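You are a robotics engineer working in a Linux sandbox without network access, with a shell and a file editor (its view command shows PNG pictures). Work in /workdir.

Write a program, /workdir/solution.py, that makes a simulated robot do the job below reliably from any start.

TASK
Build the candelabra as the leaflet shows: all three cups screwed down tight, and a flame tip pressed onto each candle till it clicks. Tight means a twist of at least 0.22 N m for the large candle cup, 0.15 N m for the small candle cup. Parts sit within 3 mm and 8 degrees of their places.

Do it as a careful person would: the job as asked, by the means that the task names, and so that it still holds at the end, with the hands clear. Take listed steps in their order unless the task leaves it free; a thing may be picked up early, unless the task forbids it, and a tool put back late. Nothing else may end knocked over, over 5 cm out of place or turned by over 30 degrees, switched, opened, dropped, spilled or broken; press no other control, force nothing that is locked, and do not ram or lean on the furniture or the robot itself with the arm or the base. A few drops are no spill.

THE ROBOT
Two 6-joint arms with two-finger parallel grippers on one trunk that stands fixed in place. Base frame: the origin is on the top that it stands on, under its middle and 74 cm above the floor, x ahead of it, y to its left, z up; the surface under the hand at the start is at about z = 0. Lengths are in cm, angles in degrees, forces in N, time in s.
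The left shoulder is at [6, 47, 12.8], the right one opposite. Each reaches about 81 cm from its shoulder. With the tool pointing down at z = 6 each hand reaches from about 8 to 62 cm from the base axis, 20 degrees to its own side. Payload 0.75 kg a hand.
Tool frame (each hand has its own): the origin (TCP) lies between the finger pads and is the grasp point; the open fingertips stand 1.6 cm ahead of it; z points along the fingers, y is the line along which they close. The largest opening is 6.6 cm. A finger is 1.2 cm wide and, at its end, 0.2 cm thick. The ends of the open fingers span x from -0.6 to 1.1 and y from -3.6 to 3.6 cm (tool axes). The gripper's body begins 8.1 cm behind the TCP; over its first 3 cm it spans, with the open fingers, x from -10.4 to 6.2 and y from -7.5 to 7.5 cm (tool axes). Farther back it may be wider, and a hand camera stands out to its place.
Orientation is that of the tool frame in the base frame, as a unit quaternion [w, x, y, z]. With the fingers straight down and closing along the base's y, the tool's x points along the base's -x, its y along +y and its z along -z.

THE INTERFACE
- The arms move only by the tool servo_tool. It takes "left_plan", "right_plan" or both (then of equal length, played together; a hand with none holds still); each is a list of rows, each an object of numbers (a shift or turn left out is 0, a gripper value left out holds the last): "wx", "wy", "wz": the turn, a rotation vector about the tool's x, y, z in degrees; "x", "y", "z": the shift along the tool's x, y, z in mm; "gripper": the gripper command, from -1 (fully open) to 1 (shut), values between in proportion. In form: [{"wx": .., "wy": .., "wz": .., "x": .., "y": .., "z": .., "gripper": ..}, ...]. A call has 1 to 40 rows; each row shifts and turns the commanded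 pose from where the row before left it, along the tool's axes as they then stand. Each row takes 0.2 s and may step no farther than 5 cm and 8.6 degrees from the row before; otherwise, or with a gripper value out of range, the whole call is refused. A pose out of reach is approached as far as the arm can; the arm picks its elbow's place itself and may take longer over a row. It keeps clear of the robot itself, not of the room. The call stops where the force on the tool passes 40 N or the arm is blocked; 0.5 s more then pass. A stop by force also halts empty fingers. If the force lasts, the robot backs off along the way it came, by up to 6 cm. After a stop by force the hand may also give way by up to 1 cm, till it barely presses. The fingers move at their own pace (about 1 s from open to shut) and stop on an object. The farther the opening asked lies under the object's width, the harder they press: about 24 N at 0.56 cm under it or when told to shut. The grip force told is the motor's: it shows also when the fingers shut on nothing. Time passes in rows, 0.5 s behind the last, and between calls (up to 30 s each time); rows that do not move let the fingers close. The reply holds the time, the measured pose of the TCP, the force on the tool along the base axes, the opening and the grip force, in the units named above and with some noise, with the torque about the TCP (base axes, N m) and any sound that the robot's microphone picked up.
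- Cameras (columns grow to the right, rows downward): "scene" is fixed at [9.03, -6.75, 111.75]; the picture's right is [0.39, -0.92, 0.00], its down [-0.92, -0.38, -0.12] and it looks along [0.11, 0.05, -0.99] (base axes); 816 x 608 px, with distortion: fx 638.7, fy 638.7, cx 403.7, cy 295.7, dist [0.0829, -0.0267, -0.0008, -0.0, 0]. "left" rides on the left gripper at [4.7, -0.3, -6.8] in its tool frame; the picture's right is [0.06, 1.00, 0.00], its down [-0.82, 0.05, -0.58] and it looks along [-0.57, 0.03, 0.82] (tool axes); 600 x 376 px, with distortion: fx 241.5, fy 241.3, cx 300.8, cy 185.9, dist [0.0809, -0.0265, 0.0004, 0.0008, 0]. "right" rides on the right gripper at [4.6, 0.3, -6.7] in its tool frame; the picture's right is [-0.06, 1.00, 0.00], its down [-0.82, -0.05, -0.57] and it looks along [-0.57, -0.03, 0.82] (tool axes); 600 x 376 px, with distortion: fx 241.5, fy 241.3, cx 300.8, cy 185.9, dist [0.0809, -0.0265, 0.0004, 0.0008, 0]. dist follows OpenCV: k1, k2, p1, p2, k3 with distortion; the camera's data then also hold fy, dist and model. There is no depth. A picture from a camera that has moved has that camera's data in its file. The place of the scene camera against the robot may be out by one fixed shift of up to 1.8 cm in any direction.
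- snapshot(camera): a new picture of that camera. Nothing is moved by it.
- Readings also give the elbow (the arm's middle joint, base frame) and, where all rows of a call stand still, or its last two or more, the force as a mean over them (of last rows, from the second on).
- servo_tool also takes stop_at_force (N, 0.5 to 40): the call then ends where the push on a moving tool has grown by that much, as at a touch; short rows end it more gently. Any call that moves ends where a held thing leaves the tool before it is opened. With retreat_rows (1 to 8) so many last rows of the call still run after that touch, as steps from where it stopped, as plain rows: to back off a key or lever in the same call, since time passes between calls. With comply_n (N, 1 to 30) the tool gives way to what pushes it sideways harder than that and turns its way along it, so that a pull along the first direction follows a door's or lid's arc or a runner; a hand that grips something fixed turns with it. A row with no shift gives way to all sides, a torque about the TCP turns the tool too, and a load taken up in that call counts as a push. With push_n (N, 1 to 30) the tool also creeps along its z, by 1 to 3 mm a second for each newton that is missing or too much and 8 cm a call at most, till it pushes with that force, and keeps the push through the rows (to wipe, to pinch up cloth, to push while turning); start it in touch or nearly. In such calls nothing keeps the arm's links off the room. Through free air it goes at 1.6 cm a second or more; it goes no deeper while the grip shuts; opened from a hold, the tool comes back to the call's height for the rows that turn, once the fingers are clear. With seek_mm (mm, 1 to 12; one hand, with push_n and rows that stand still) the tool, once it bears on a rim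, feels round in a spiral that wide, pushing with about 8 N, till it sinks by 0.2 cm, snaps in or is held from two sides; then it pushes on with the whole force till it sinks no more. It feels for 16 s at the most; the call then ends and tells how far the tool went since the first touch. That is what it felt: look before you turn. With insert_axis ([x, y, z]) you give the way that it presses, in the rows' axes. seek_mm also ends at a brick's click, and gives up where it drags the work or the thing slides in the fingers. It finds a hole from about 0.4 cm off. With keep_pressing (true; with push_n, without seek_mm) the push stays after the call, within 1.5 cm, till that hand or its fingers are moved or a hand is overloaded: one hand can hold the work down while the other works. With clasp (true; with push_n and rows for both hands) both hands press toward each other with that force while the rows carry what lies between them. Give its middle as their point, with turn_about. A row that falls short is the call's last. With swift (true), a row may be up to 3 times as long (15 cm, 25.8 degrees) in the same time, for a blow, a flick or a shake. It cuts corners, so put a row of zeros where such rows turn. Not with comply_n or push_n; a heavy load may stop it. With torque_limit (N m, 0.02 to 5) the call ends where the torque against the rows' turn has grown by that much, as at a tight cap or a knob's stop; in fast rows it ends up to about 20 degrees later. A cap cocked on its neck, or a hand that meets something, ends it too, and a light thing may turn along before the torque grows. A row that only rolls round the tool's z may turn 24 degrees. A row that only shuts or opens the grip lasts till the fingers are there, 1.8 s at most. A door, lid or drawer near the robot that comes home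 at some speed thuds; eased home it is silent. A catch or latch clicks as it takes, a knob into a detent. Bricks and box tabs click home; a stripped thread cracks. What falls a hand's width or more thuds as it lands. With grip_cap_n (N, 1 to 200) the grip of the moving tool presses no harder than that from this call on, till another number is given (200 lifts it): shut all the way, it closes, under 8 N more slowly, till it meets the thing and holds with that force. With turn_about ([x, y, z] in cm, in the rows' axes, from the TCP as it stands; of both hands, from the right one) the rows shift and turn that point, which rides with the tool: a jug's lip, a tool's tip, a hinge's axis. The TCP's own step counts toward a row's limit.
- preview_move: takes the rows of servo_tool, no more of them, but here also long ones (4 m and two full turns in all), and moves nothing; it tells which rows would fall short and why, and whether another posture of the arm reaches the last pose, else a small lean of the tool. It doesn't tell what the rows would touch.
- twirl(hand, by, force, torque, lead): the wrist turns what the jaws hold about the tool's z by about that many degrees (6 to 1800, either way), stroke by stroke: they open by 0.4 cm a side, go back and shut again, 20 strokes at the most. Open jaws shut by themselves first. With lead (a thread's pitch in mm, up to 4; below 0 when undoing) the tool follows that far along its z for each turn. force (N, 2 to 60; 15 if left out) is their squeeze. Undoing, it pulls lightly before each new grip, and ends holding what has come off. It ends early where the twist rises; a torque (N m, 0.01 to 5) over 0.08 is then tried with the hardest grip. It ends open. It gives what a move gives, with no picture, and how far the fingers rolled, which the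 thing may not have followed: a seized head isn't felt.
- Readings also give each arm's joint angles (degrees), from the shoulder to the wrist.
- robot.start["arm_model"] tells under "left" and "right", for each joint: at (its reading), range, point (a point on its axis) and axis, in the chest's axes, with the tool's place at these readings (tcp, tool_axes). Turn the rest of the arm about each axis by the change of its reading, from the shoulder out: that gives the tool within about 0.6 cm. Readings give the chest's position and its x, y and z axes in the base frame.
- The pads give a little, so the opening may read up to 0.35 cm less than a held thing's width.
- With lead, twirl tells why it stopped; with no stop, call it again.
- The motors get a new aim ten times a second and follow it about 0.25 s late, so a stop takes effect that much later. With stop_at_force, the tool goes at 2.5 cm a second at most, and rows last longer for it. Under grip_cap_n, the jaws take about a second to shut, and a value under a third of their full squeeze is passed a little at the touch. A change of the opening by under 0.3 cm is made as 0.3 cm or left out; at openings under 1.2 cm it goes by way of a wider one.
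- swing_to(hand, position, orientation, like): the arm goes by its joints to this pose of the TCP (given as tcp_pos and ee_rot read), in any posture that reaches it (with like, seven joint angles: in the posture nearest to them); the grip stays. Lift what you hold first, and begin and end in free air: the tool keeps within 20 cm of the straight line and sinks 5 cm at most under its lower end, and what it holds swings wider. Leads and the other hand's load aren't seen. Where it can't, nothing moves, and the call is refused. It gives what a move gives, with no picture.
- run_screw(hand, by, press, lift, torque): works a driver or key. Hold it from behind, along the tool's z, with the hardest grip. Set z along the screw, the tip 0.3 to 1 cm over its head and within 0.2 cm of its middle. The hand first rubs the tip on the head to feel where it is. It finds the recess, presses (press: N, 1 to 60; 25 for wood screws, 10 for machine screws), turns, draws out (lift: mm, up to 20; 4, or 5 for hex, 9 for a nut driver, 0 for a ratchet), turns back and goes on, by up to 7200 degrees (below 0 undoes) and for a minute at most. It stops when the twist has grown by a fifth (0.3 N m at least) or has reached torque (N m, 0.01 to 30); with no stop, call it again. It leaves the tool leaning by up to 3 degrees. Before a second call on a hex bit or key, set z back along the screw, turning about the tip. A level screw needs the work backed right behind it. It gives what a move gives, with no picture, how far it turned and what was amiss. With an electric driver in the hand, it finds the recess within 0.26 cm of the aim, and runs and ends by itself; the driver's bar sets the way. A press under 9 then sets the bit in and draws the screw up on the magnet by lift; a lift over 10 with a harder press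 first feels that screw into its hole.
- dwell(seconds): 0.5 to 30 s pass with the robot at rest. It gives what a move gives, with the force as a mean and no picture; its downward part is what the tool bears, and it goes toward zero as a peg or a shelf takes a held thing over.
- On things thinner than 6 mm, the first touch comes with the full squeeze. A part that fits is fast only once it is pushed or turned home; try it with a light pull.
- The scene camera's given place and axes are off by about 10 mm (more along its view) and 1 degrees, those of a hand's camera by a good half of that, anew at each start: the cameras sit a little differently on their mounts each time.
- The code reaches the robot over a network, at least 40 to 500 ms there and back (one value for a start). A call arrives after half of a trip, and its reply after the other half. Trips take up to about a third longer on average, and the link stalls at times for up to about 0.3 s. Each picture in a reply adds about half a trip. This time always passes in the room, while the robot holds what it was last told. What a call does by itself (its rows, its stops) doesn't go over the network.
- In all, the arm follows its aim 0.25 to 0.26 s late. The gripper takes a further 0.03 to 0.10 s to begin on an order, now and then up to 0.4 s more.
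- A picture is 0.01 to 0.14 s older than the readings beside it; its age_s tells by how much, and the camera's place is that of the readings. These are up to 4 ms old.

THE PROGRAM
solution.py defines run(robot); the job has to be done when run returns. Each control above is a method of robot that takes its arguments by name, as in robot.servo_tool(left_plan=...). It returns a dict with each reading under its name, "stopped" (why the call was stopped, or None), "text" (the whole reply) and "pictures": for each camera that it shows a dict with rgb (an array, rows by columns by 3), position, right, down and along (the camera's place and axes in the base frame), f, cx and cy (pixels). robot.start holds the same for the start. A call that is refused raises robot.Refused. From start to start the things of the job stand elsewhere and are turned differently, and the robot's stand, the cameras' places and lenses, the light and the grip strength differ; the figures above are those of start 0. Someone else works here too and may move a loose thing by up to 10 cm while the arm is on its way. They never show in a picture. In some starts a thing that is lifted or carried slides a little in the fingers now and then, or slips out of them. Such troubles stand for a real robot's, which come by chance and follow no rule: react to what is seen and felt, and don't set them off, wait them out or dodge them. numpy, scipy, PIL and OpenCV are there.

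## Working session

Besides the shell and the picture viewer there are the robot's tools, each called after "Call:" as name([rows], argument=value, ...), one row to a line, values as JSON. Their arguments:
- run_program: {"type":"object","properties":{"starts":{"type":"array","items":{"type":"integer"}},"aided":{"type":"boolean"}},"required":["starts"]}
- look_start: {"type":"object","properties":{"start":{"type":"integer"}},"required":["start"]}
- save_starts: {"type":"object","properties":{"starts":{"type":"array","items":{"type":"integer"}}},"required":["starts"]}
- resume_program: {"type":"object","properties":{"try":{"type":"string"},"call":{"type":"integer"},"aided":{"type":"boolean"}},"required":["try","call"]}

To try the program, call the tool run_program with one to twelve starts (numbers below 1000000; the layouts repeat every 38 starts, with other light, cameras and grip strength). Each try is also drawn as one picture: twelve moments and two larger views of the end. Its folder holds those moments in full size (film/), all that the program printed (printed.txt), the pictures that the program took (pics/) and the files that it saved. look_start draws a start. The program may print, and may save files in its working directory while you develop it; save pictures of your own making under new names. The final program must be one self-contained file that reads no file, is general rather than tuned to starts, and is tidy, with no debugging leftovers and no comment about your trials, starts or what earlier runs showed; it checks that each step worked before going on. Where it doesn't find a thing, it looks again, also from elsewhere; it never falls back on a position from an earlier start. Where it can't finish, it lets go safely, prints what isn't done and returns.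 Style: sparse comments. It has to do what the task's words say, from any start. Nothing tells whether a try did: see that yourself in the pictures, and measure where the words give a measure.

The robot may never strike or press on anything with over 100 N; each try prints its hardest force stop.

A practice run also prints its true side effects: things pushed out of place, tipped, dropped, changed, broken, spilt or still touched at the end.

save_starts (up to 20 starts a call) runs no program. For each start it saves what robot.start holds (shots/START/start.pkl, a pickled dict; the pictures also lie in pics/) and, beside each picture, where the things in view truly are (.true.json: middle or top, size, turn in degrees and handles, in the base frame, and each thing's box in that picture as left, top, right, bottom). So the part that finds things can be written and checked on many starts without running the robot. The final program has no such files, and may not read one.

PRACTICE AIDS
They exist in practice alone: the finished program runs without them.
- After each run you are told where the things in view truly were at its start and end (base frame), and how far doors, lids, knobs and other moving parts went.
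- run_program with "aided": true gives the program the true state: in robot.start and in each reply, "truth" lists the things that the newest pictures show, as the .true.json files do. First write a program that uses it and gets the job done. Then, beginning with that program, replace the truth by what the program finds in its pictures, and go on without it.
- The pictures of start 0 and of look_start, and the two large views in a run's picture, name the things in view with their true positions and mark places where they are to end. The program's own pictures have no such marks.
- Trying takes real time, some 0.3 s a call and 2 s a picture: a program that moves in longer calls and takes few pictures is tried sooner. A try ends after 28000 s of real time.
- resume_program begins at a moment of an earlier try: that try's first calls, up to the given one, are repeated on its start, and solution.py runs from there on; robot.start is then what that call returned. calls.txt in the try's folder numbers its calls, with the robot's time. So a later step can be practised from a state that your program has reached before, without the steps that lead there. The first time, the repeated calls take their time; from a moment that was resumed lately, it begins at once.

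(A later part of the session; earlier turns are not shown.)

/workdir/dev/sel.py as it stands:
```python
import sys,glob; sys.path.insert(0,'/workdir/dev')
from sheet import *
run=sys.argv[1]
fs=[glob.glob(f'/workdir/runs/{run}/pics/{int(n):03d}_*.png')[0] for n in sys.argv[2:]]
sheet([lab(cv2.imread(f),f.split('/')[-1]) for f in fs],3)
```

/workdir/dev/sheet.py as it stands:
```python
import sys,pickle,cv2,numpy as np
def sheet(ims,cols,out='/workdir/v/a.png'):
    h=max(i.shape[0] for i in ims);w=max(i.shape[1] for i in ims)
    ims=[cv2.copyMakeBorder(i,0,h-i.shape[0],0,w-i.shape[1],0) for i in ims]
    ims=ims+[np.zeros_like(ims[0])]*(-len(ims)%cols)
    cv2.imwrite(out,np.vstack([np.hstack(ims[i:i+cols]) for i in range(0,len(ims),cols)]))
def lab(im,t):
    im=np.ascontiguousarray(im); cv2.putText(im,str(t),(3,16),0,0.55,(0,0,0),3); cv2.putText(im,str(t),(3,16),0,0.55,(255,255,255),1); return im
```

Call:
run_program(starts=[328,329,330,331,332,333,334,335,336,349,354,356], aided=false)

```text
start 328: the program ran to its end; ended at 2511 s after 1603 calls; force stops 0; side effects: none; picture: runs/060_start328/film.png
truly, at the start (base frame, cm): candelabra foot middle [15.3, -2.2, 9.9], turned -1.0 degrees; vase column middle [16.4, 14.4, 2.4], turned -171.0 degrees; column bead middle [47.9, -11.8, 1.0], turned -3.0 degrees; arm hub middle [34.5, -0.5, 1.4], turned 70.0 degrees; upper column middle [26.3, -50.0, 2.8], turned 176.0 degrees; large drip pan middle [34.6, -29.1, 2.6], turned -82.0 degrees; candle arm middle [38.5, 9.5, 0.7], turned -147.0 degrees; small drip pan middle [35.8, -37.5, 2.6], turned -82.0 degrees; candle arm middle [45.4, 34.8, 0.7], turned -37.0 degrees; small drip pan middle [33.5, -20.7, 2.6], turned -82.0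 degrees; battery candle middle [48.6, 7.5, 3.4], turned -147.0 degrees; battery candle middle [12.7, -29.4, 3.4], turned 168.0 degrees; battery candle middle [41.6, -8.2, 3.4], turned -8.0 degrees; large candle cup middle [13.1, 28.1, 1.7], turned 127.0 degrees; small candle cup middle [45.3, -3.3, 1.7], turned 173.0 degrees; small candle cup middle [23.7, -34.5, 1.7], turned 132.0 degrees
truly, at the end (base frame, cm): candelabra foot middle [22.1, -9.6, 9.9], turned -32.0 degrees; vase column middle [22.1, -9.6, 5.4], turned -103.0 degrees; column bead middle [22.1, -9.6, 8.8], turned -165.0 degrees; arm hub middle [22.0, -9.6, 11.2], turned 10.0 degrees; upper column middle [22.0, -9.6, 15.4], turned 17.0 degrees; large drip pan middle [22.0, -9.6, 18.7], turned 26.0 degrees; candle arm middle [17.0, -10.5, 13.5], turned -170.0 degrees; small drip pan middle [14.0, -11.0, 15.8], turned 62.0 degrees; candle arm middle [27.0, -8.7, 13.5], turned 10.0 degrees; small drip pan middle [30.0, -8.2, 15.8], turned -5.0 degrees; battery candle middle [22.1, -9.6, 23.6], turned 176.0 degrees; battery candle middle [14.0, -11.0, 20.7], turned 45.0 degrees; battery candle middle [30.1, -8.2, 20.7], turned -4.0 degrees; large candle cup middle [22.1, -9.6, 20.3], turned -135.0 degrees; small candle cup middle [30.0, -8.1, 17.4], turned -103.0 degrees; small candle cup middle [14.1, -11.0, 17.4], turned 85.0 degrees
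Trouble: the right hand lost its load.
Trouble: the right hand lost its load.
The candelabra is built.

start 329: the program ran to its end; ended at 2427 s after 1618 calls; force stops 0; side effects: none; picture: runs/060_start329/film.png
truly, at the start (base frame, cm): candelabra foot middle [14.7, -3.7, 9.9], turned 160.0 degrees; vase column middle [31.9, 0.6, 2.4], turned 13.0 degrees; column bead middle [45.1, -31.2, 1.0], turned -114.0 degrees; arm hub middle [11.2, 16.5, 1.4], turned 57.0 degrees; upper column middle [34.2, 7.8, 2.8], turned -34.0 degrees; large drip pan middle [31.9, -18.3, 2.6], turned -93.0 degrees; candle arm middle [27.6, 37.3, 0.7], turned 127.0 degrees; small drip pan middle [31.4, -26.8, 2.6], turned -93.0 degrees; candle arm middle [49.2, 31.2, 0.7], turned -96.0 degrees; small drip pan middle [32.4, -9.9, 2.6], turned -93.0 degrees; battery candle middle [49.0, 17.9, 3.4], turned -49.0 degrees; battery candle middle [41.8, 8.0, 3.4], turned 154.0 degrees; battery candle middle [31.5, -36.4, 3.4], turned -115.0 degrees; large candle cup middle [18.6, 26.7, 1.7], turned 118.0 degrees; small candle cup middle [48.4, -22.1, 1.7], turned 119.0 degrees; flame tip middle [34.1, 31.5, 3.7], turned -90.0 degrees
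truly, at the end (base frame, cm): candelabra foot middle [21.9, 9.4, 9.9], turned 106.0 degrees; vase column middle [21.9, 9.4, 5.4], turned -156.0 degrees; arm hub middle [21.8, 9.4, 11.2], turned 6.0 degrees; upper column middle [21.9, 9.3, 15.4], turned -75.0 degrees; large drip pan middle [21.9, 9.4, 18.7], turned 6.0 degrees; candle arm middle [16.8, 8.9, 13.5], turned -174.0 degrees; small drip pan middle [29.8, 10.2, 15.8], turned 39.0 degrees; candle arm middle [26.9, 9.9, 13.5], turned 6.0 degrees; small drip pan middle [13.8, 8.6, 15.8], turned -70.0 degrees; battery candle middle [13.7, 8.6, 20.7], turned -107.0 degrees; battery candle middle [29.9, 10.2, 20.7], turned 150.0 degrees; battery candle middle [21.9, 9.3, 23.6], turned 150.0 degrees; large candle cup middle [21.9, 9.4, 20.3], turned -82.0 degrees; small candle cup middle [13.8, 8.6, 17.4], turned -54.0 degrees; small candle cup middle [29.9, 10.2, 17.4], turned 27.0 degrees; flame tip middle [13.6, 8.6, 25.0], turned -104.0 degrees
The candelabra is built.

start 330: the program ran to its end; ended at 2040 s after 1470 calls; force stops 0; side effects: none; picture: runs/060_start330/film.png
truly, at the start (base frame, cm): candelabra foot middle [33.8, -8.8, 9.9], turned -152.0 degrees; vase column middle [21.5, 5.8, 2.4], turned -131.0 degrees; column bead middle [19.9, -6.8, 1.0], turned -71.0 degrees; arm hub middle [13.0, -6.0, 1.4], turned 98.0 degrees; upper column middle [17.9, -56.3, 2.8], turned -138.0 degrees; large drip pan middle [39.8, -31.3, 2.6], turned -94.0 degrees; candle arm middle [52.4, 16.2, 0.7], turned 158.0 degrees; small drip pan middle [39.3, -39.8, 2.6], turned -94.0 degrees; candle arm middle [48.5, -3.5, 0.7], turned -47.0 degrees; small drip pan middle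 [40.4, -22.8, 2.6], turned -94.0 degrees; battery candle middle [27.9, -53.9, 3.4], turned 140.0 degrees; battery candle middle [33.7, -54.0, 3.4], turned -115.0 degrees; battery candle middle [13.7, -19.3, 3.4], turned -105.0 degrees; large candle cup middle [21.8, 14.0, 1.7], turned -124.0 degrees; small candle cup middle [27.3, -41.1, 1.7], turned -48.0 degrees; small candle cup middle [29.4, -32.8, 1.7], turned -139.0 degrees
truly, at the end (base frame, cm): candelabra foot middle [24.4, -11.1, 9.9], turned -152.0 degrees; vase column middle [24.4, -11.0, 5.4], turned -158.0 degrees; column bead middle [24.4, -11.0, 8.8], turned 115.0 degrees; arm hub middle [24.4, -11.0, 11.2], turned -172.0 degrees; upper column middle [24.4, -11.0, 15.4], turned -162.0 degrees; large drip pan middle [24.4, -11.0, 18.7], turned 20.0 degrees; candle arm middle [29.4, -10.3, 13.5], turned 8.0 degrees; small drip pan middle [32.4, -9.8, 15.8], turned -116.0 degrees; candle arm middle [19.3, -11.7, 13.5], turned -172.0 degrees; small drip pan middle [16.4, -12.2, 15.8], turned -71.0 degrees; battery candle middle [32.5, -9.9, 20.7], turned 99.0 degrees; battery candle middle [16.3, -12.2, 20.7], turned 118.0 degrees; battery candle middle [24.4, -11.1, 23.6], turned -26.0 degrees; large candle cup middle [24.4, -11.1, 20.3], turned -29.0 degrees; small candle cup middle [32.4, -9.8, 17.4], turned -11.0 degrees; small candle cup middle [16.3, -12.2, 17.4], turned -83.0 degrees
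The candelabra is built.

start 331: the program ran to its end; ended at 2223 s after 1621 calls; force stops 0; side effects: none; picture: runs/060_start331/film.png
truly, at the start (base frame, cm): candelabra foot middle [32.2, 2.9, 9.9], turned -180.0 degrees; vase column middle [42.8, -5.6, 2.4], turned -126.0 degrees; column bead middle [26.0, -10.3, 1.0], turned -140.0 degrees; arm hub middle [43.8, 3.8, 1.4], turned -88.0 degrees; upper column middle [36.6, -9.8, 2.8], turned -129.0 degrees; large drip pan middle [34.5, -26.0, 2.6], turned -94.0 degrees; candle arm middle [38.1, 20.7, 3.1], turned 155.0 degrees; small drip pan middle [34.0, -34.5, 2.6], turned -94.0 degrees; candle arm middle [12.9, -0.5, 0.7], turned 101.0 degrees; small drip pan middle [35.1, -17.5, 2.6], turned -94.0 degrees; battery candle middle [22.1, -45.1, 3.4], turned -40.0 degrees; battery candle middle [12.2, -30.7, 3.4], turned -13.0 degrees; battery candle middle [48.3, -29.1, 3.4], turned 99.0 degrees; large candle cup middle [19.4, 31.4, 1.7], turned -49.0 degrees; small candle cup middle [20.6, -21.6, 1.7], turned -122.0 degrees; small candle cup middle [47.7, -21.5, 1.7], turned 149.0 degrees
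truly, at the end (base frame, cm): candelabra foot middle [22.5, -8.8, 9.9], turned -176.0 degrees; vase column middle [22.5, -8.8, 5.4], turned 139.0 degrees; column bead middle [22.5, -8.8, 8.8], turned 142.0 degrees; arm hub middle [22.4, -8.7, 11.2], turned -173.0 degrees; upper column middle [22.5, -8.8, 15.4], turned -134.0 degrees; large drip pan middle [22.5, -8.8, 18.7], turned -24.0 degrees; candle arm middle [17.4, -9.3, 13.5], turned -173.0 degrees; small drip pan middle [14.4, -9.6, 15.8], turned -102.0 degrees; candle arm middle [27.5, -8.1, 13.5], turned 7.0 degrees; small drip pan middle [30.4, -7.7, 15.8], turned -27.0 degrees; battery candle middle [14.3, -9.7, 20.7], turned -169.0 degrees; battery candle middle [30.5, -7.8, 20.7], turned -96.0 degrees; battery candle middle [22.5, -8.8, 23.6], turned 78.0 degrees; large candle cup middle [22.5, -8.8, 20.3], turned -98.0 degrees; small candle cup middle [14.4, -9.7, 17.4], turned -64.0 degrees; small candle cup middle [30.5, -7.8, 17.4], turned -11.0 degrees
Trouble: the foot is not in the same place in all sights.
The candelabra is built.

start 332: the program ran to its end; ended at 2448 s after 1513 calls; force stops 0; side effects: none; picture: runs/060_start332/film.png
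truly, at the start (base frame, cm): candelabra foot middle [40.8, -10.3, 9.9], turned -82.0 degrees; vase column middle [20.1, -6.3, 2.4], turned -165.0 degrees; column bead middle [38.0, -57.6, 1.0], turned -165.0 degrees; arm hub middle [25.4, 14.0, 1.4], turned -94.0 degrees; upper column middle [45.6, -23.2, 2.8], turned -84.0 degrees; large drip pan middle [32.2, -37.5, 2.6], turned -91.0 degrees; candle arm middle [24.0, 23.5, 0.7], turned -126.0 degrees; small drip pan middle [32.0, -46.0, 2.6], turned -91.0 degrees; candle arm middle [23.8, 5.1, 0.7], turned -107.0 degrees; small drip pan middle [32.4, -29.0, 2.6], turned -91.0 degrees; battery candle middle [38.3, -19.7, 3.4], turned 177.0 degrees; battery candle middle [25.0, -24.8, 3.4], turned -169.0 degrees; battery candle middle [23.5, -29.2, 3.4], turned -149.0 degrees; large candle cup middle [8.5, 5.6, 1.7], turned -152.0 degrees; small candle cup middle [28.4, -10.0, 1.7], turned -158.0 degrees; small candle cup middle [44.9, -34.3, 1.7], turned -21.0 degrees
truly, at the end (base frame, cm): candelabra foot middle [23.2, -10.0, 9.9], turned -72.0 degrees; vase column middle [23.2, -10.0, 5.4], turned 114.0 degrees; column bead middle [23.2, -10.0, 8.8], turned 69.0 degrees; arm hub middle [23.2, -10.0, 11.2], turned -175.0 degrees; large drip pan middle [23.2, -10.1, 18.7], turned 172.0 degrees; candle arm middle [28.2, -9.5, 13.5], turned 5.0 degrees; small drip pan middle [15.1, -10.8, 15.8], turned -161.0 degrees; candle arm middle [18.1, -10.4, 13.5], turned -175.0 degrees; small drip pan middle [31.2, -9.3, 15.8], turned -57.0 degrees; battery candle middle [15.0, -10.7, 20.7], turned 170.0 degrees; battery candle middle [23.2, -10.0, 23.6], turned 127.0 degrees; battery candle middle [31.3, -9.2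, 20.7], turned -100.0 degrees; large candle cup middle [23.2, -10.0, 20.3], turned -173.0 degrees; small candle cup middle [31.2, -9.2, 17.4], turned -20.0 degrees; small candle cup middle [15.1, -10.7, 17.4], turned 138.0 degrees; flame tip middle [15.0, -10.7, 25.0], turned 173.0 degrees
The candelabra is built.

start 333: the program ran to its end; ended at 2497 s after 1468 calls; force stops 0; side effects: none; picture: runs/060_start333/film.png
truly, at the start (base frame, cm): candelabra foot middle [31.1, -4.6, 9.9], turned -83.0 degrees; vase column middle [16.6, -2.7, 2.4], turned 111.0 degrees; column bead middle [2.2, -25.1, 1.0], turned -162.0 degrees; arm hub middle [27.1, 35.1, 1.4], turned -115.0 degrees; upper column middle [41.1, -3.7, 2.8], turned -74.0 degrees; large drip pan middle [32.8, -30.3, 2.6], turned -88.0 degrees; candle arm middle [45.6, 35.8, 1.5], turned 31.0 degrees; small drip pan middle [33.1, -38.8, 2.6], turned -88.0 degrees; candle arm middle [21.1, 17.6, 0.7], turned -52.0 degrees; small drip pan middle [32.6, -21.8, 2.6], turned -88.0 degrees; battery candle middle [45.4, -23.7, 3.4], turned 80.0 degrees; battery candle middle [45.9, -3.8, 3.4], turned -56.0 degrees; battery candle middle [10.4, -21.4, 3.4], turned -163.0 degrees; large candle cup middle [9.0, 22.2, 1.7], turned -83.0 degrees; small candle cup middle [9.1, -28.6, 1.7], turned 141.0 degrees; small candle cup middle [19.0, -19.6, 1.7], turned 52.0 degrees
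truly, at the end (base frame, cm): candelabra foot middle [24.3, -9.6, 9.9], turned -84.0 degrees; vase column middle [24.3, -9.6, 5.4], turned 142.0 degrees; column bead middle [24.3, -9.6, 8.8], turned -64.0 degrees; arm hub middle [24.3, -9.6, 11.2], turned 8.0 degrees; upper column middle [24.3, -9.6, 15.4], turned 10.0 degrees; large drip pan middle [24.4, -9.6, 18.7], turned 88.0 degrees; candle arm middle [29.3, -9.0, 13.5], turned 8.0 degrees; small drip pan middle [16.2, -10.7, 15.8], turned -50.0 degrees; candle arm middle [19.2, -10.3, 13.5], turned -172.0 degrees; small drip pan middle [32.2, -8.5, 15.8], turned -22.0 degrees; battery candle middle [16.2, -10.7, 20.7], turned -19.0 degrees; battery candle middle [24.3, -9.6, 23.6], turned -64.0 degrees; battery candle middle [32.4, -8.6, 20.7], turned -47.0 degrees; large candle cup middle [24.3, -9.6, 20.3], turned 122.0 degrees; small candle cup middle [16.2, -10.7, 17.4], turned -14.0 degrees; small candle cup middle [32.3, -8.5, 17.4], turned -135.0 degrees
Trouble: the hub is not yet home.
Trouble: the arm is not where it was.
The candelabra is built.

start 334: the program ran to its end; ended at 2569 s after 1491 calls; force stops 0; side effects: none; picture: runs/060_start334/film.png
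truly, at the start (base frame, cm): candelabra foot middle [20.8, -18.7, 9.9], turned -37.0 degrees; vase column middle [49.0, 14.4, 2.4], turned 148.0 degrees; column bead middle [49.1, -32.5, 1.0], turned -151.0 degrees; arm hub middle [20.2, 2.1, 1.4], turned -32.0 degrees; upper column middle [27.7, -38.3, 2.8], turned -72.0 degrees; large drip pan middle [35.1, -34.3, 2.6], turned -90.0 degrees; candle arm middle [16.2, 28.2, 0.7], turned -24.0 degrees; small drip pan middle [35.0, -42.8, 2.6], turned -90.0 degrees; candle arm middle [43.8, -9.4, 0.7], turned -6.0 degrees; small drip pan middle [35.1, -25.8, 2.6], turned -90.0 degrees; battery candle middle [36.7, -58.7, 3.4], turned -59.0 degrees; battery candle middle [46.6, -42.0, 3.4], turned 40.0 degrees; battery candle middle [19.7, -49.1, 3.4], turned 33.0 degrees; large candle cup middle [48.2, 3.6, 1.7], turned 94.0 degrees; small candle cup middle [45.5, -18.1, 1.7], turned -18.0 degrees; small candle cup middle [9.3, -25.1, 1.7], turned -84.0 degrees
truly, at the end (base frame, cm): candelabra foot middle [23.1, -11.7, 9.9], turned -22.0 degrees; vase column middle [23.1, -11.6, 5.4], turned -69.0 degrees; column bead middle [23.1, -11.7, 8.8], turned 85.0 degrees; arm hub middle [23.0, -11.7, 11.2], turned 14.0 degrees; upper column middle [23.1, -11.7, 15.4], turned 80.0 degrees; large drip pan middle [23.1, -11.7, 18.7], turned -5.0 degrees; candle arm middle [28.0, -10.5, 13.5], turned 14.0 degrees; small drip pan middle [30.9, -9.8, 15.8], turned 29.0 degrees; candle arm middle [18.1, -12.9, 13.5], turned -166.0 degrees; small drip pan middle [15.2, -13.6, 15.8], turned -60.0 degrees; battery candle middle [15.1, -13.6, 20.7], turned -92.0 degrees; battery candle middle [30.9, -9.8, 20.7], turned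 13.0 degrees; battery candle middle [23.1, -11.7, 23.6], turned -51.0 degrees; large candle cup middle [23.1, -11.7, 20.3], turned -2.0 degrees; small candle cup middle [30.9, -9.8, 17.4], turned -45.0 degrees; small candle cup middle [15.2, -13.6, 17.4], turned 36.0 degrees
Trouble: the left hand lost its load.
The candelabra is built.

start 335: the program ran to its end; ended at 2474 s after 1506 calls; force stops 0; side effects: none; picture: runs/060_start335/film.png
truly, at the start (base frame, cm): candelabra foot middle [14.7, -8.5, 9.9], turned -151.0 degrees; column bead middle [17.8, -26.9, 1.0], turned 146.0 degrees; arm hub middle [10.7, 6.4, 1.4], turned 56.0 degrees; upper column middle [35.1, -14.5, 2.8], turned -150.0 degrees; large drip pan middle [38.9, -34.6, 2.6], turned -91.0 degrees; candle arm middle [39.0, 3.1, 0.7], turned 90.0 degrees; small drip pan middle [38.9, -43.1, 2.6], turned -91.0 degrees; candle arm middle [44.0, -13.7, 0.7], turned 139.0 degrees; small drip pan middle [39.0, -26.1, 2.6], turned -91.0 degrees; battery candle middle [46.9, 3.6, 3.4], turned 48.0 degrees; battery candle middle [48.7, -32.7, 3.4], turned -7.0 degrees; battery candle middle [28.8, -27.7, 3.4], turned -63.0 degrees; large candle cup middle [33.3, -5.4, 1.7], turned 83.0 degrees; small candle cup middle [14.3, -37.0, 1.7], turned 77.0 degrees; small candle cup middle [28.2, -42.9, 1.7], turned 2.0 degrees; flame tip middle [30.9, 31.4, 3.7], turned -101.0 degrees
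truly, at the end (base frame, cm): candelabra foot middle [23.1, -9.5, 9.9], turned -166.0 degrees; vase column middle [23.1, -9.5, 5.4], turned 72.0 degrees; column bead middle [23.1, -9.5, 8.8], turned 169.0 degrees; arm hub middle [23.0, -9.5, 11.2], turned -173.0 degrees; large drip pan middle [23.0, -9.6, 18.7], turned -52.0 degrees; candle arm middle [28.1, -8.9, 13.5], turned 7.0 degrees; small drip pan middle [15.1, -10.5, 15.8], turned 19.0 degrees; candle arm middle [18.0, -10.1, 13.5], turned -173.0 degrees; small drip pan middle [31.0, -8.5, 15.8], turned 171.0 degrees; battery candle middle [23.1, -9.5, 23.6], turned 41.0 degrees; battery candle middle [31.1, -8.5, 20.7], turned 119.0 degrees; battery candle middle [15.0, -10.4, 20.7], turned -15.0 degrees; large candle cup middle [23.1, -9.5, 20.3], turned -91.0 degrees; small candle cup middle [31.1, -8.5, 17.4], turned 98.0 degrees; small candle cup middle [15.0, -10.4, 17.4], turned -83.0 degrees; flame tip middle [23.1, -9.5, 27.9], turned 148.0 degrees
Trouble: the right hand lost its load.
The candelabra is built.

start 336: the program ran to its end; ended at 2486 s after 1567 calls; force stops 0; side effects: none; picture: runs/060_start336/film.png
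truly, at the start (base frame, cm): candelabra foot middle [13.2, -16.8, 9.9], turned -105.0 degrees; vase column middle [19.2, -4.3, 2.4], turned 43.0 degrees; column bead middle [15.6, 2.7, 1.0], turned -36.0 degrees; arm hub middle [-0.7, 24.1, 1.4], turned 73.0 degrees; upper column middle [34.9, -51.0, 2.8], turned -69.0 degrees; large drip pan middle [30.1, -31.0, 2.6], turned -90.0 degrees; candle arm middle [13.7, 30.4, 0.7], turned -25.0 degrees; small drip pan middle [30.1, -39.5, 2.6], turned -90.0 degrees; candle arm middle [39.2, 17.7, 3.1], turned 153.0 degrees; small drip pan middle [30.1, -22.5, 2.6], turned -90.0 degrees; battery candle middle [18.7, -32.4, 3.4], turned -7.0 degrees; battery candle middle [32.3, 0.4, 3.4], turned 151.0 degrees; battery candle middle [43.7, -22.5, 3.4], turned -53.0 degrees; large candle cup middle [16.3, 11.1, 1.7], turned -40.0 degrees; small candle cup middle [47.8, -35.4, 1.7], turned 114.0 degrees; small candle cup middle [29.9, -11.0, 1.7], turned 150.0 degrees
truly, at the end (base frame, cm): candelabra foot middle [23.1, -11.0, 9.9], turned -119.0 degrees; vase column middle [23.1, -11.1, 5.4], turned -58.0 degrees; column bead middle [23.0, -11.0, 8.8], turned 80.0 degrees; arm hub middle [23.0, -11.0, 11.2], turned 5.0 degrees; upper column middle [23.0, -11.0, 15.4], turned 148.0 degrees; large drip pan middle [23.1, -11.0, 18.7], turned 24.0 degrees; candle arm middle [28.1, -10.5, 13.5], turned 5.0 degrees; small drip pan middle [14.9, -11.7, 15.8], turned 50.0 degrees; candle arm middle [17.9, -11.4, 13.5], turned -175.0 degrees; small drip pan middle [31.1, -10.4, 15.8], turned 51.0 degrees; battery candle middle [14.9, -11.7, 20.7], turned -163.0 degrees; battery candle middle [23.1, -11.0, 23.6], turned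 -96.0 degrees; battery candle middle [31.1, -10.3, 20.7], turned 74.0 degrees; large candle cup middle [23.1, -11.0, 20.3], turned -35.0 degrees; small candle cup middle [14.9, -11.7, 17.4], turned -178.0 degrees; small candle cup middle [31.1, -10.3, 17.4], turned -52.0 degrees
Trouble: the right hand lost its load.
The candelabra is built.

start 349: the program ran to its end; ended at 2734 s after 1681 calls; force stops 0; side effects: none; picture: runs/060_start349/film.png
truly, at the start (base frame, cm): candelabra foot middle [43.0, 3.4, 9.9], turned -88.0 degrees; vase column middle [11.1, 18.4, 2.4], turned 141.0 degrees; column bead middle [37.3, -49.4, 1.0], turned 65.0 degrees; arm hub middle [22.7, 10.7, 1.4], turned -157.0 degrees; upper column middle [47.3, -34.9, 2.8], turned -10.0 degrees; large drip pan middle [33.5, -23.9, 2.6], turned -87.0 degrees; candle arm middle [17.2, 28.2, 0.7], turned 28.0 degrees; small drip pan middle [33.9, -32.4, 2.6], turned -87.0 degrees; candle arm middle [32.8, 0.0, 0.7], turned 130.0 degrees; small drip pan middle [33.2, -15.4, 2.6], turned -87.0 degrees; battery candle middle [48.6, -15.9, 3.4], turned 49.0 degrees; battery candle middle [19.6, -36.8, 3.4], turned 138.0 degrees; battery candle middle [24.5, -12.6, 3.4], turned 168.0 degrees; large candle cup middle [28.2, 25.5, 1.7], turned -48.0 degrees; small candle cup middle [9.3, -6.6, 1.7], turned 33.0 degrees; small candle cup middle [33.5, -40.2, 1.7], turned -17.0 degrees
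truly, at the end (base frame, cm): candelabra foot middle [22.3, -10.0, 9.9], turned -128.0 degrees; vase column middle [22.2, -10.0, 5.4], turned -5.0 degrees; column bead middle [22.2, -9.9, 8.8], turned 150.0 degrees; arm hub middle [22.3, -10.0, 11.2], turned -174.0 degrees; large drip pan middle [22.2, -10.0, 18.7], turned 145.0 degrees; candle arm middle [27.4, -9.4, 13.5], turned 6.0 degrees; small drip pan middle [14.2, -10.9, 15.8], turned -49.0 degrees; candle arm middle [17.2, -10.5, 13.5], turned -174.0 degrees; small drip pan middle [30.3, -9.1, 15.8], turned -107.0 degrees; battery candle middle [30.4, -9.1, 20.7], turned 177.0 degrees; battery candle middle [14.2, -10.8, 20.7], turned -5.0 degrees; battery candle middle [22.3, -10.0, 23.6], turned 154.0 degrees; large candle cup middle [22.3, -10.0, 20.3], turned -117.0 degrees; small candle cup middle [30.4, -9.1, 17.4], turned 101.0 degrees; small candle cup middle [14.2, -10.9, 17.4], turned -97.0 degrees; flame tip middle [22.3, -10.0, 27.9], turned 140.0 degrees
Trouble: the bead slipped in the fingers.
Trouble: the right hand lost its load.
Trouble: the hub is not yet home.
The candelabra is built.

start 354: the program ran to its end; ended at 2636 s after 1632 calls; force stops 0; side effects: none; picture: runs/060_start354/film.png
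truly, at the start (base frame, cm): candelabra foot middle [10.4, -17.4, 9.9], turned 110.0 degrees; vase column middle [28.6, 2.5, 2.4], turned -13.0 degrees; column bead middle [39.4, -14.0, 1.0], turned 114.0 degrees; arm hub middle [25.2, 21.7, 1.4], turned 150.0 degrees; upper column middle [37.2, -8.8, 2.8], turned 105.0 degrees; large drip pan middle [26.8, -26.9, 2.6], turned -90.0 degrees; candle arm middle [21.3, 37.9, 0.7], turned -69.0 degrees; small drip pan middle [26.8, -35.4, 2.6], turned -90.0 degrees; candle arm middle [49.1, 22.6, 0.7], turned -95.0 degrees; small drip pan middle [26.8, -18.4, 2.6], turned -90.0 degrees; battery candle middle [41.0, 3.6, 3.4], turned 33.0 degrees; battery candle middle [29.4, -6.3, 3.4], turned -151.0 degrees; battery candle middle [50.5, -31.7, 3.4], turned 162.0 degrees; large candle cup middle [14.7, -2.7, 1.7], turned 145.0 degrees; small candle cup middle [27.8, 10.1, 1.7], turned -101.0 degrees; small candle cup middle [45.1, -3.8, 1.7], turned 26.0 degrees
truly, at the end (base frame, cm): candelabra foot middle [23.1, 12.5, 9.9], turned 110.0 degrees; vase column middle [23.1, 12.5, 5.4], turned -48.0 degrees; arm hub middle [23.0, 12.4, 11.2], turned -170.0 degrees; upper column middle [23.1, 12.5, 15.4], turned 126.0 degrees; large drip pan middle [23.1, 12.6, 18.7], turned 21.0 degrees; candle arm middle [18.0, 11.6, 13.5], turned -170.0 degrees; small drip pan middle [15.1, 11.0, 15.8], turned 53.0 degrees; candle arm middle [28.0, 13.3, 13.5], turned 10.0 degrees; small drip pan middle [31.0, 13.9, 15.8], turned 175.0 degrees; battery candle middle [31.0, 13.9, 20.7], turned 14.0 degrees; battery candle middle [15.0, 11.0, 20.7], turned -145.0 degrees; battery candle middle [23.1, 12.5, 23.6], turned 127.0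 degrees; large candle cup middle [23.1, 12.5, 20.3], turned 167.0 degrees; small candle cup middle [15.0, 11.0, 17.4], turned 31.0 degrees; small candle cup middle [31.0, 13.8, 17.4], turned -69.0 degrees; flame tip middle [14.9, 11.1, 25.0], turned -50.0 degrees
Trouble: the hub is not yet home.
Trouble: the hub is not yet home.
The candelabra is built.

start 356: the program ran to its end; ended at 2799 s after 1920 calls; force stops 0; side effects: none; picture: runs/060_start356/film.png
truly, at the start (base frame, cm): candelabra foot middle [17.0, -17.0, 9.9], turned 1.0 degrees; vase column middle [14.1, -3.0, 2.4], turned -129.0 degrees; column bead middle [19.3, -31.5, 1.0], turned -48.0 degrees; arm hub middle [14.4, 8.6, 1.4], turned 112.0 degrees; upper column middle [34.8, 8.3, 2.8], turned 10.0 degrees; large drip pan middle [31.4, -18.5, 2.6], turned -88.0 degrees; candle arm middle [42.6, 7.1, 0.7], turned -82.0 degrees; small drip pan middle [31.7, -27.0, 2.6], turned -88.0 degrees; candle arm middle [27.2, 0.8, 1.5], turned -155.0 degrees; small drip pan middle [31.1, -10.0, 2.6], turned -88.0 degrees; battery candle middle [43.5, -35.0, 3.4], turned 134.0 degrees; battery candle middle [23.4, -37.5, 3.4], turned 114.0 degrees; battery candle middle [29.5, -47.1, 3.4], turned 12.0 degrees; large candle cup middle [3.6, 30.0, 1.7], turned -69.0 degrees; small candle cup middle [35.9, -40.6, 1.7], turned -82.0 degrees; small candle cup middle [45.1, -12.8, 1.7], turned 12.0 degrees
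truly, at the end (base frame, cm): candelabra foot middle [23.2, 6.4, 9.9], turned -1.0 degrees; arm hub middle [23.2, 6.5, 11.2], turned 10.0 degrees; upper column middle [23.2, 6.5, 15.4], turned 99.0 degrees; large drip pan middle [23.2, 6.5, 18.7], turned -29.0 degrees; candle arm middle [18.2, 5.6, 13.5], turned -170.0 degrees; small drip pan middle [31.2, 7.9, 15.8], turned -168.0 degrees; candle arm middle [28.2, 7.4, 13.5], turned 10.0 degrees; small drip pan middle [15.2, 5.0, 15.8], turned -48.0 degrees; battery candle middle [31.2, 7.9, 20.7], turned 65.0 degrees; battery candle middle [15.2, 5.0, 20.7], turned 81.0 degrees; battery candle middle [25.0, 22.3, 3.2], turned 179.0 degrees; large candle cup middle [23.2, 6.4, 20.3], turned -39.0 degrees; small candle cup middle [31.2, 7.9, 17.4], turned 155.0 degrees; small candle cup middle [15.2, 5.0, 17.4], turned -127.0 degrees; flame tip middle [15.1, 5.0, 25.0], turned 25.0 degrees; flame tip middle [31.3, 8.0, 25.0], turned -33.0 degrees
Trouble: no large cup is to be found.
Trouble: the candle is not on its seat.
Trouble: the candelabra is not where it was.
Trouble: the candelabra is not where it was.
Trouble: the candelabra is not where it was.
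Trouble: the candelabra is not where it was.
Trouble: the candelabra is not where it was.
Trouble: the candelabra is not where it was.
Trouble: the candelabra is not where it was.
Trouble: the candelabra is not where it was.
Trouble: the candelabra is not where it was.
Trouble: the candelabra is not where it was.
Giving up: it went wrong too often. Not fitted: flame.
```

```bash
cd /workdir; cat > dev/ends2.py <<'E'
import sys,glob; sys.path.insert(0,'/workdir/dev')
from sheet import *
fs=[glob.glob(f'/workdir/runs/{sys.argv[1]}_start{n}/film/11_*.png')[0] for n in sys.argv[2:]]
sheet([lab(cv2.imread(f),f.split('/')[-3]) for f in fs],3)
E
python3 dev/ends2.py 060 328 329 330 331 332 333 334 335 336 349 354 356; ls runs/060_start356/pics/*.png | sed 's/.*\///' | sort -n | tail -150 | tr '\n' ' '; ls runs/060_start356/film
```

```text
878_left.png 881_right.png 882_left.png 897_right.png 900_left.png 904_left.png 918_left.png 921_left.png 922_right.png 926_left.png 927_right.png 938_left.png 939_right.png 954_left.png 957_right.png 960_right.png 974_right.png 985_right.png 988_right.png 992_right.png 1028_right.png 1031_right.png 1034_right.png 1049_right.png 1061_right.png 1065_right.png 1070_right.png 1103_right.png 1106_right.png 1110_right.png 1124_right.png 1127_right.png 1141_right.png 1146_left.png 1150_left.png 1165_left.png 1176_left.png 1179_left.png 1182_left.png 1270_left.png 1273_left.png 1277_right.png 1281_right.png 1295_right.png 1298_right.png 1312_right.png 1316_left.png 1320_left.png 1335_left.png 1346_left.png 1349_left.png 1352_left.png 1429_left.png 1432_left.png 1436_right.png 1440_right.png 1454_right.png 1458_right.png 1462_right.png 1465_right.png 1498_right.png 1501_right.png 1504_left.png 1506_left.png 1508_left.png 1511_right.png 1515_right.png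 1530_right.png 1533_right.png 1536_right.png 1539_right.png 1565_right.png 1567_right.png 1571_right.png 1585_right.png 1588_right.png 1591_right.png 1594_right.png 1611_right.png 1615_right.png 1620_right.png 1645_right.png 1648_left.png 1652_left.png 1666_left.png 1670_left.png 1672_left.png 1674_left.png 1700_left.png 1703_left.png 1707_left.png 1721_left.png 1732_left.png 1734_left.png 1737_left.png 1764_left.png 1767_left.png 1771_left.png 1785_left.png 1796_left.png 1799_left.png 1802_left.png 1828_left.png 1831_left.png 1835_left.png 1849_left.png 1859_left.png 1863_left.png 1866_left.png 1882_left.png 1887_left.png 1891_left.png 1894_left.png 1918_left.png 1920_left.png 1922_left.png 1924_left.png 1926_left.png 1928_left.png 1930_left.png 1932_left.png 1934_left.png 1936_left.png 1938_left.png 1940_left.png 1942_left.png 1944_left.png 1946_left.png 1948_left.png 1950_left.png 1952_left.png 1954_left.png 1956_left.png 1958_left.png 1960_left.png 1962_left.png 1964_left.png 1967_left.png 1969_left.png 1971_left.png 1973_left.png 1975_left.png 1977_left.png 1979_left.png 1981_left.png 1983_left.png 1985_left.png 1987_left.png 1989_left.png 1991_left.png 00_0s.png
01_49s.png
02_164s.png
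03_264s.png
04_410s.png
05_625s.png
06_961s.png
07_1188s.png
08_1470s.png
09_1808s.png
10_2474s.png
11_2799s.png
```

View /workdir/v/a.png

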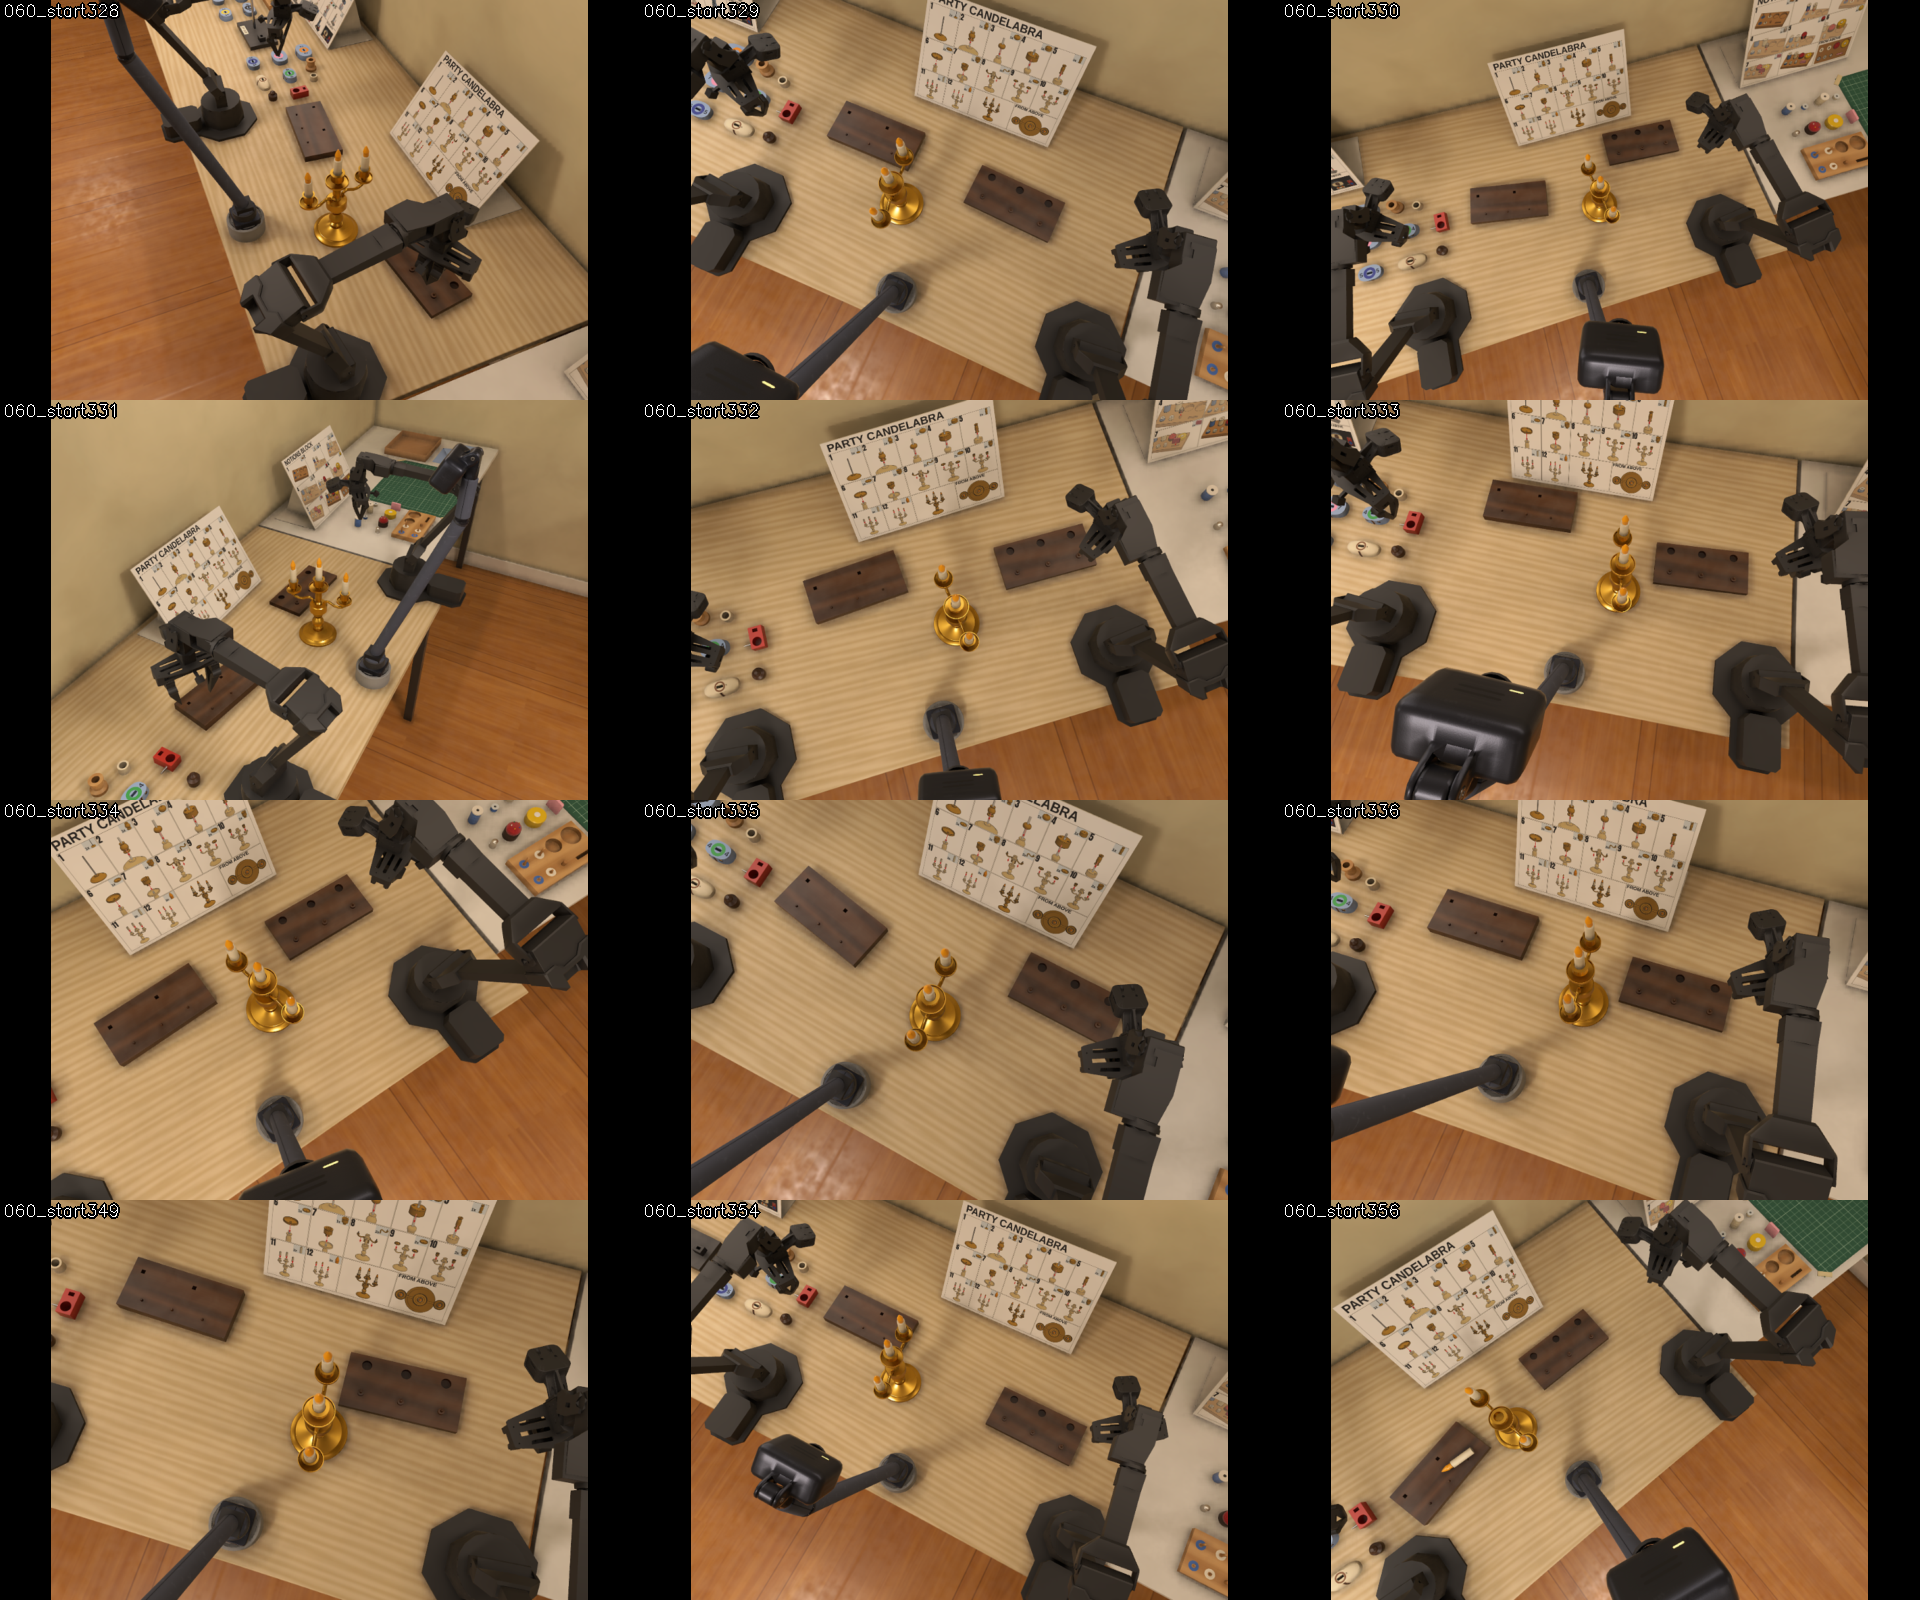

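View /workdir/runs/060_start356/film.png

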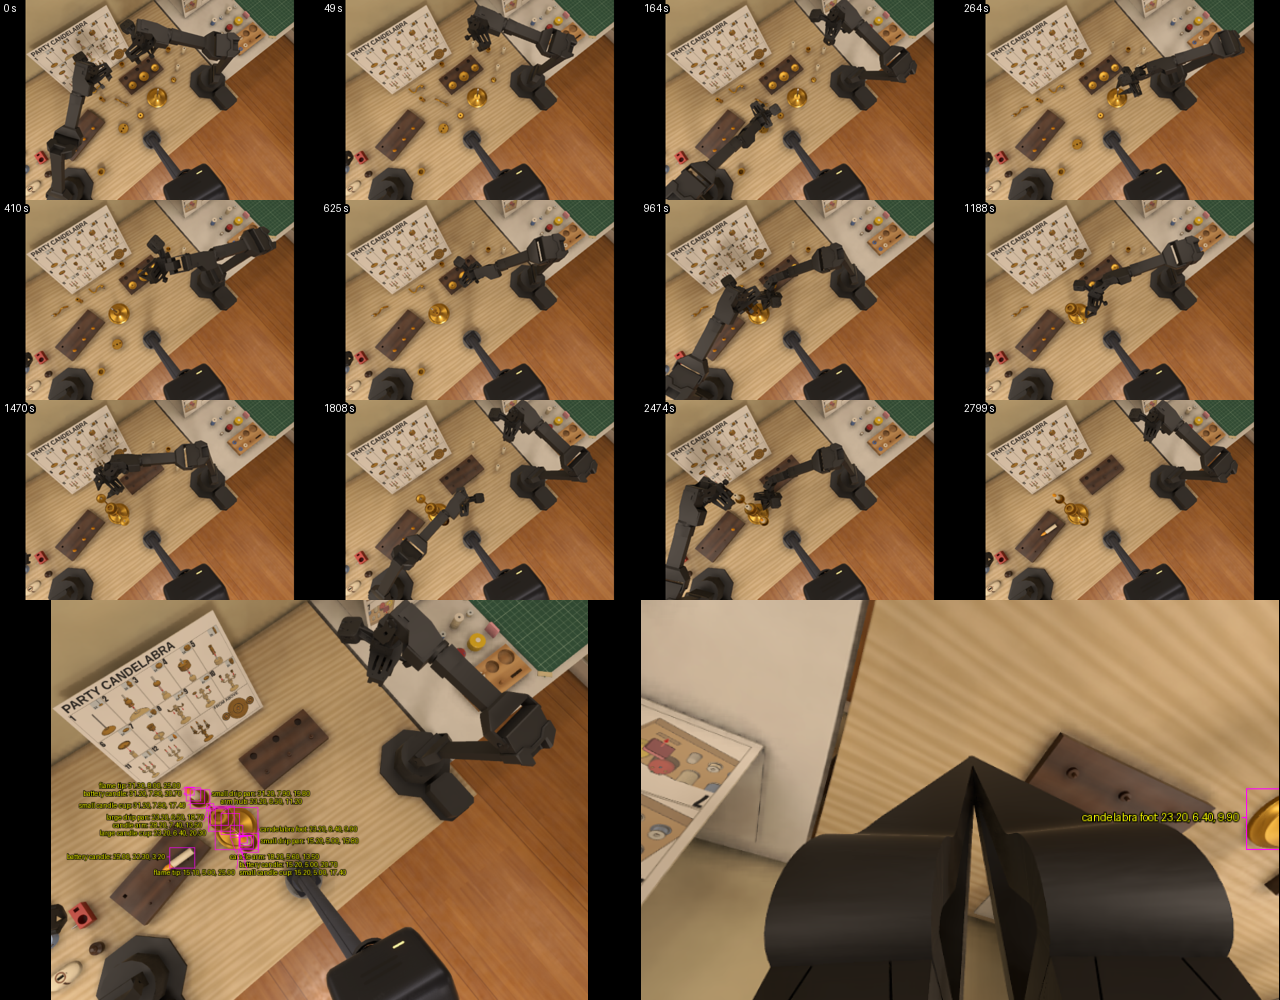

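```bash
cd /workdir; python3 dev/sel.py 060_start356 1828 1849 1859 1863 1866 1882 1887 1891 1894 1918 1920 1991; cmp solution.py solution_060.py && cmp solution.py runs/060_start356/solution.py && echo "final file = tested file"; grep -n -E "open\(|import |note\(|pickle|truth" solution.py
```

```text
final file = tested file
2:import collections
3:import contextlib
4:import copy
5:import functools
6:import itertools
7:import math
9:import cv2
10:import numpy as np
11:from numpy.linalg import norm
12:from scipy import ndimage, optimize
13:from scipy.spatial import ConvexHull, cKDTree
14:from scipy.spatial.transform import Rotation
```

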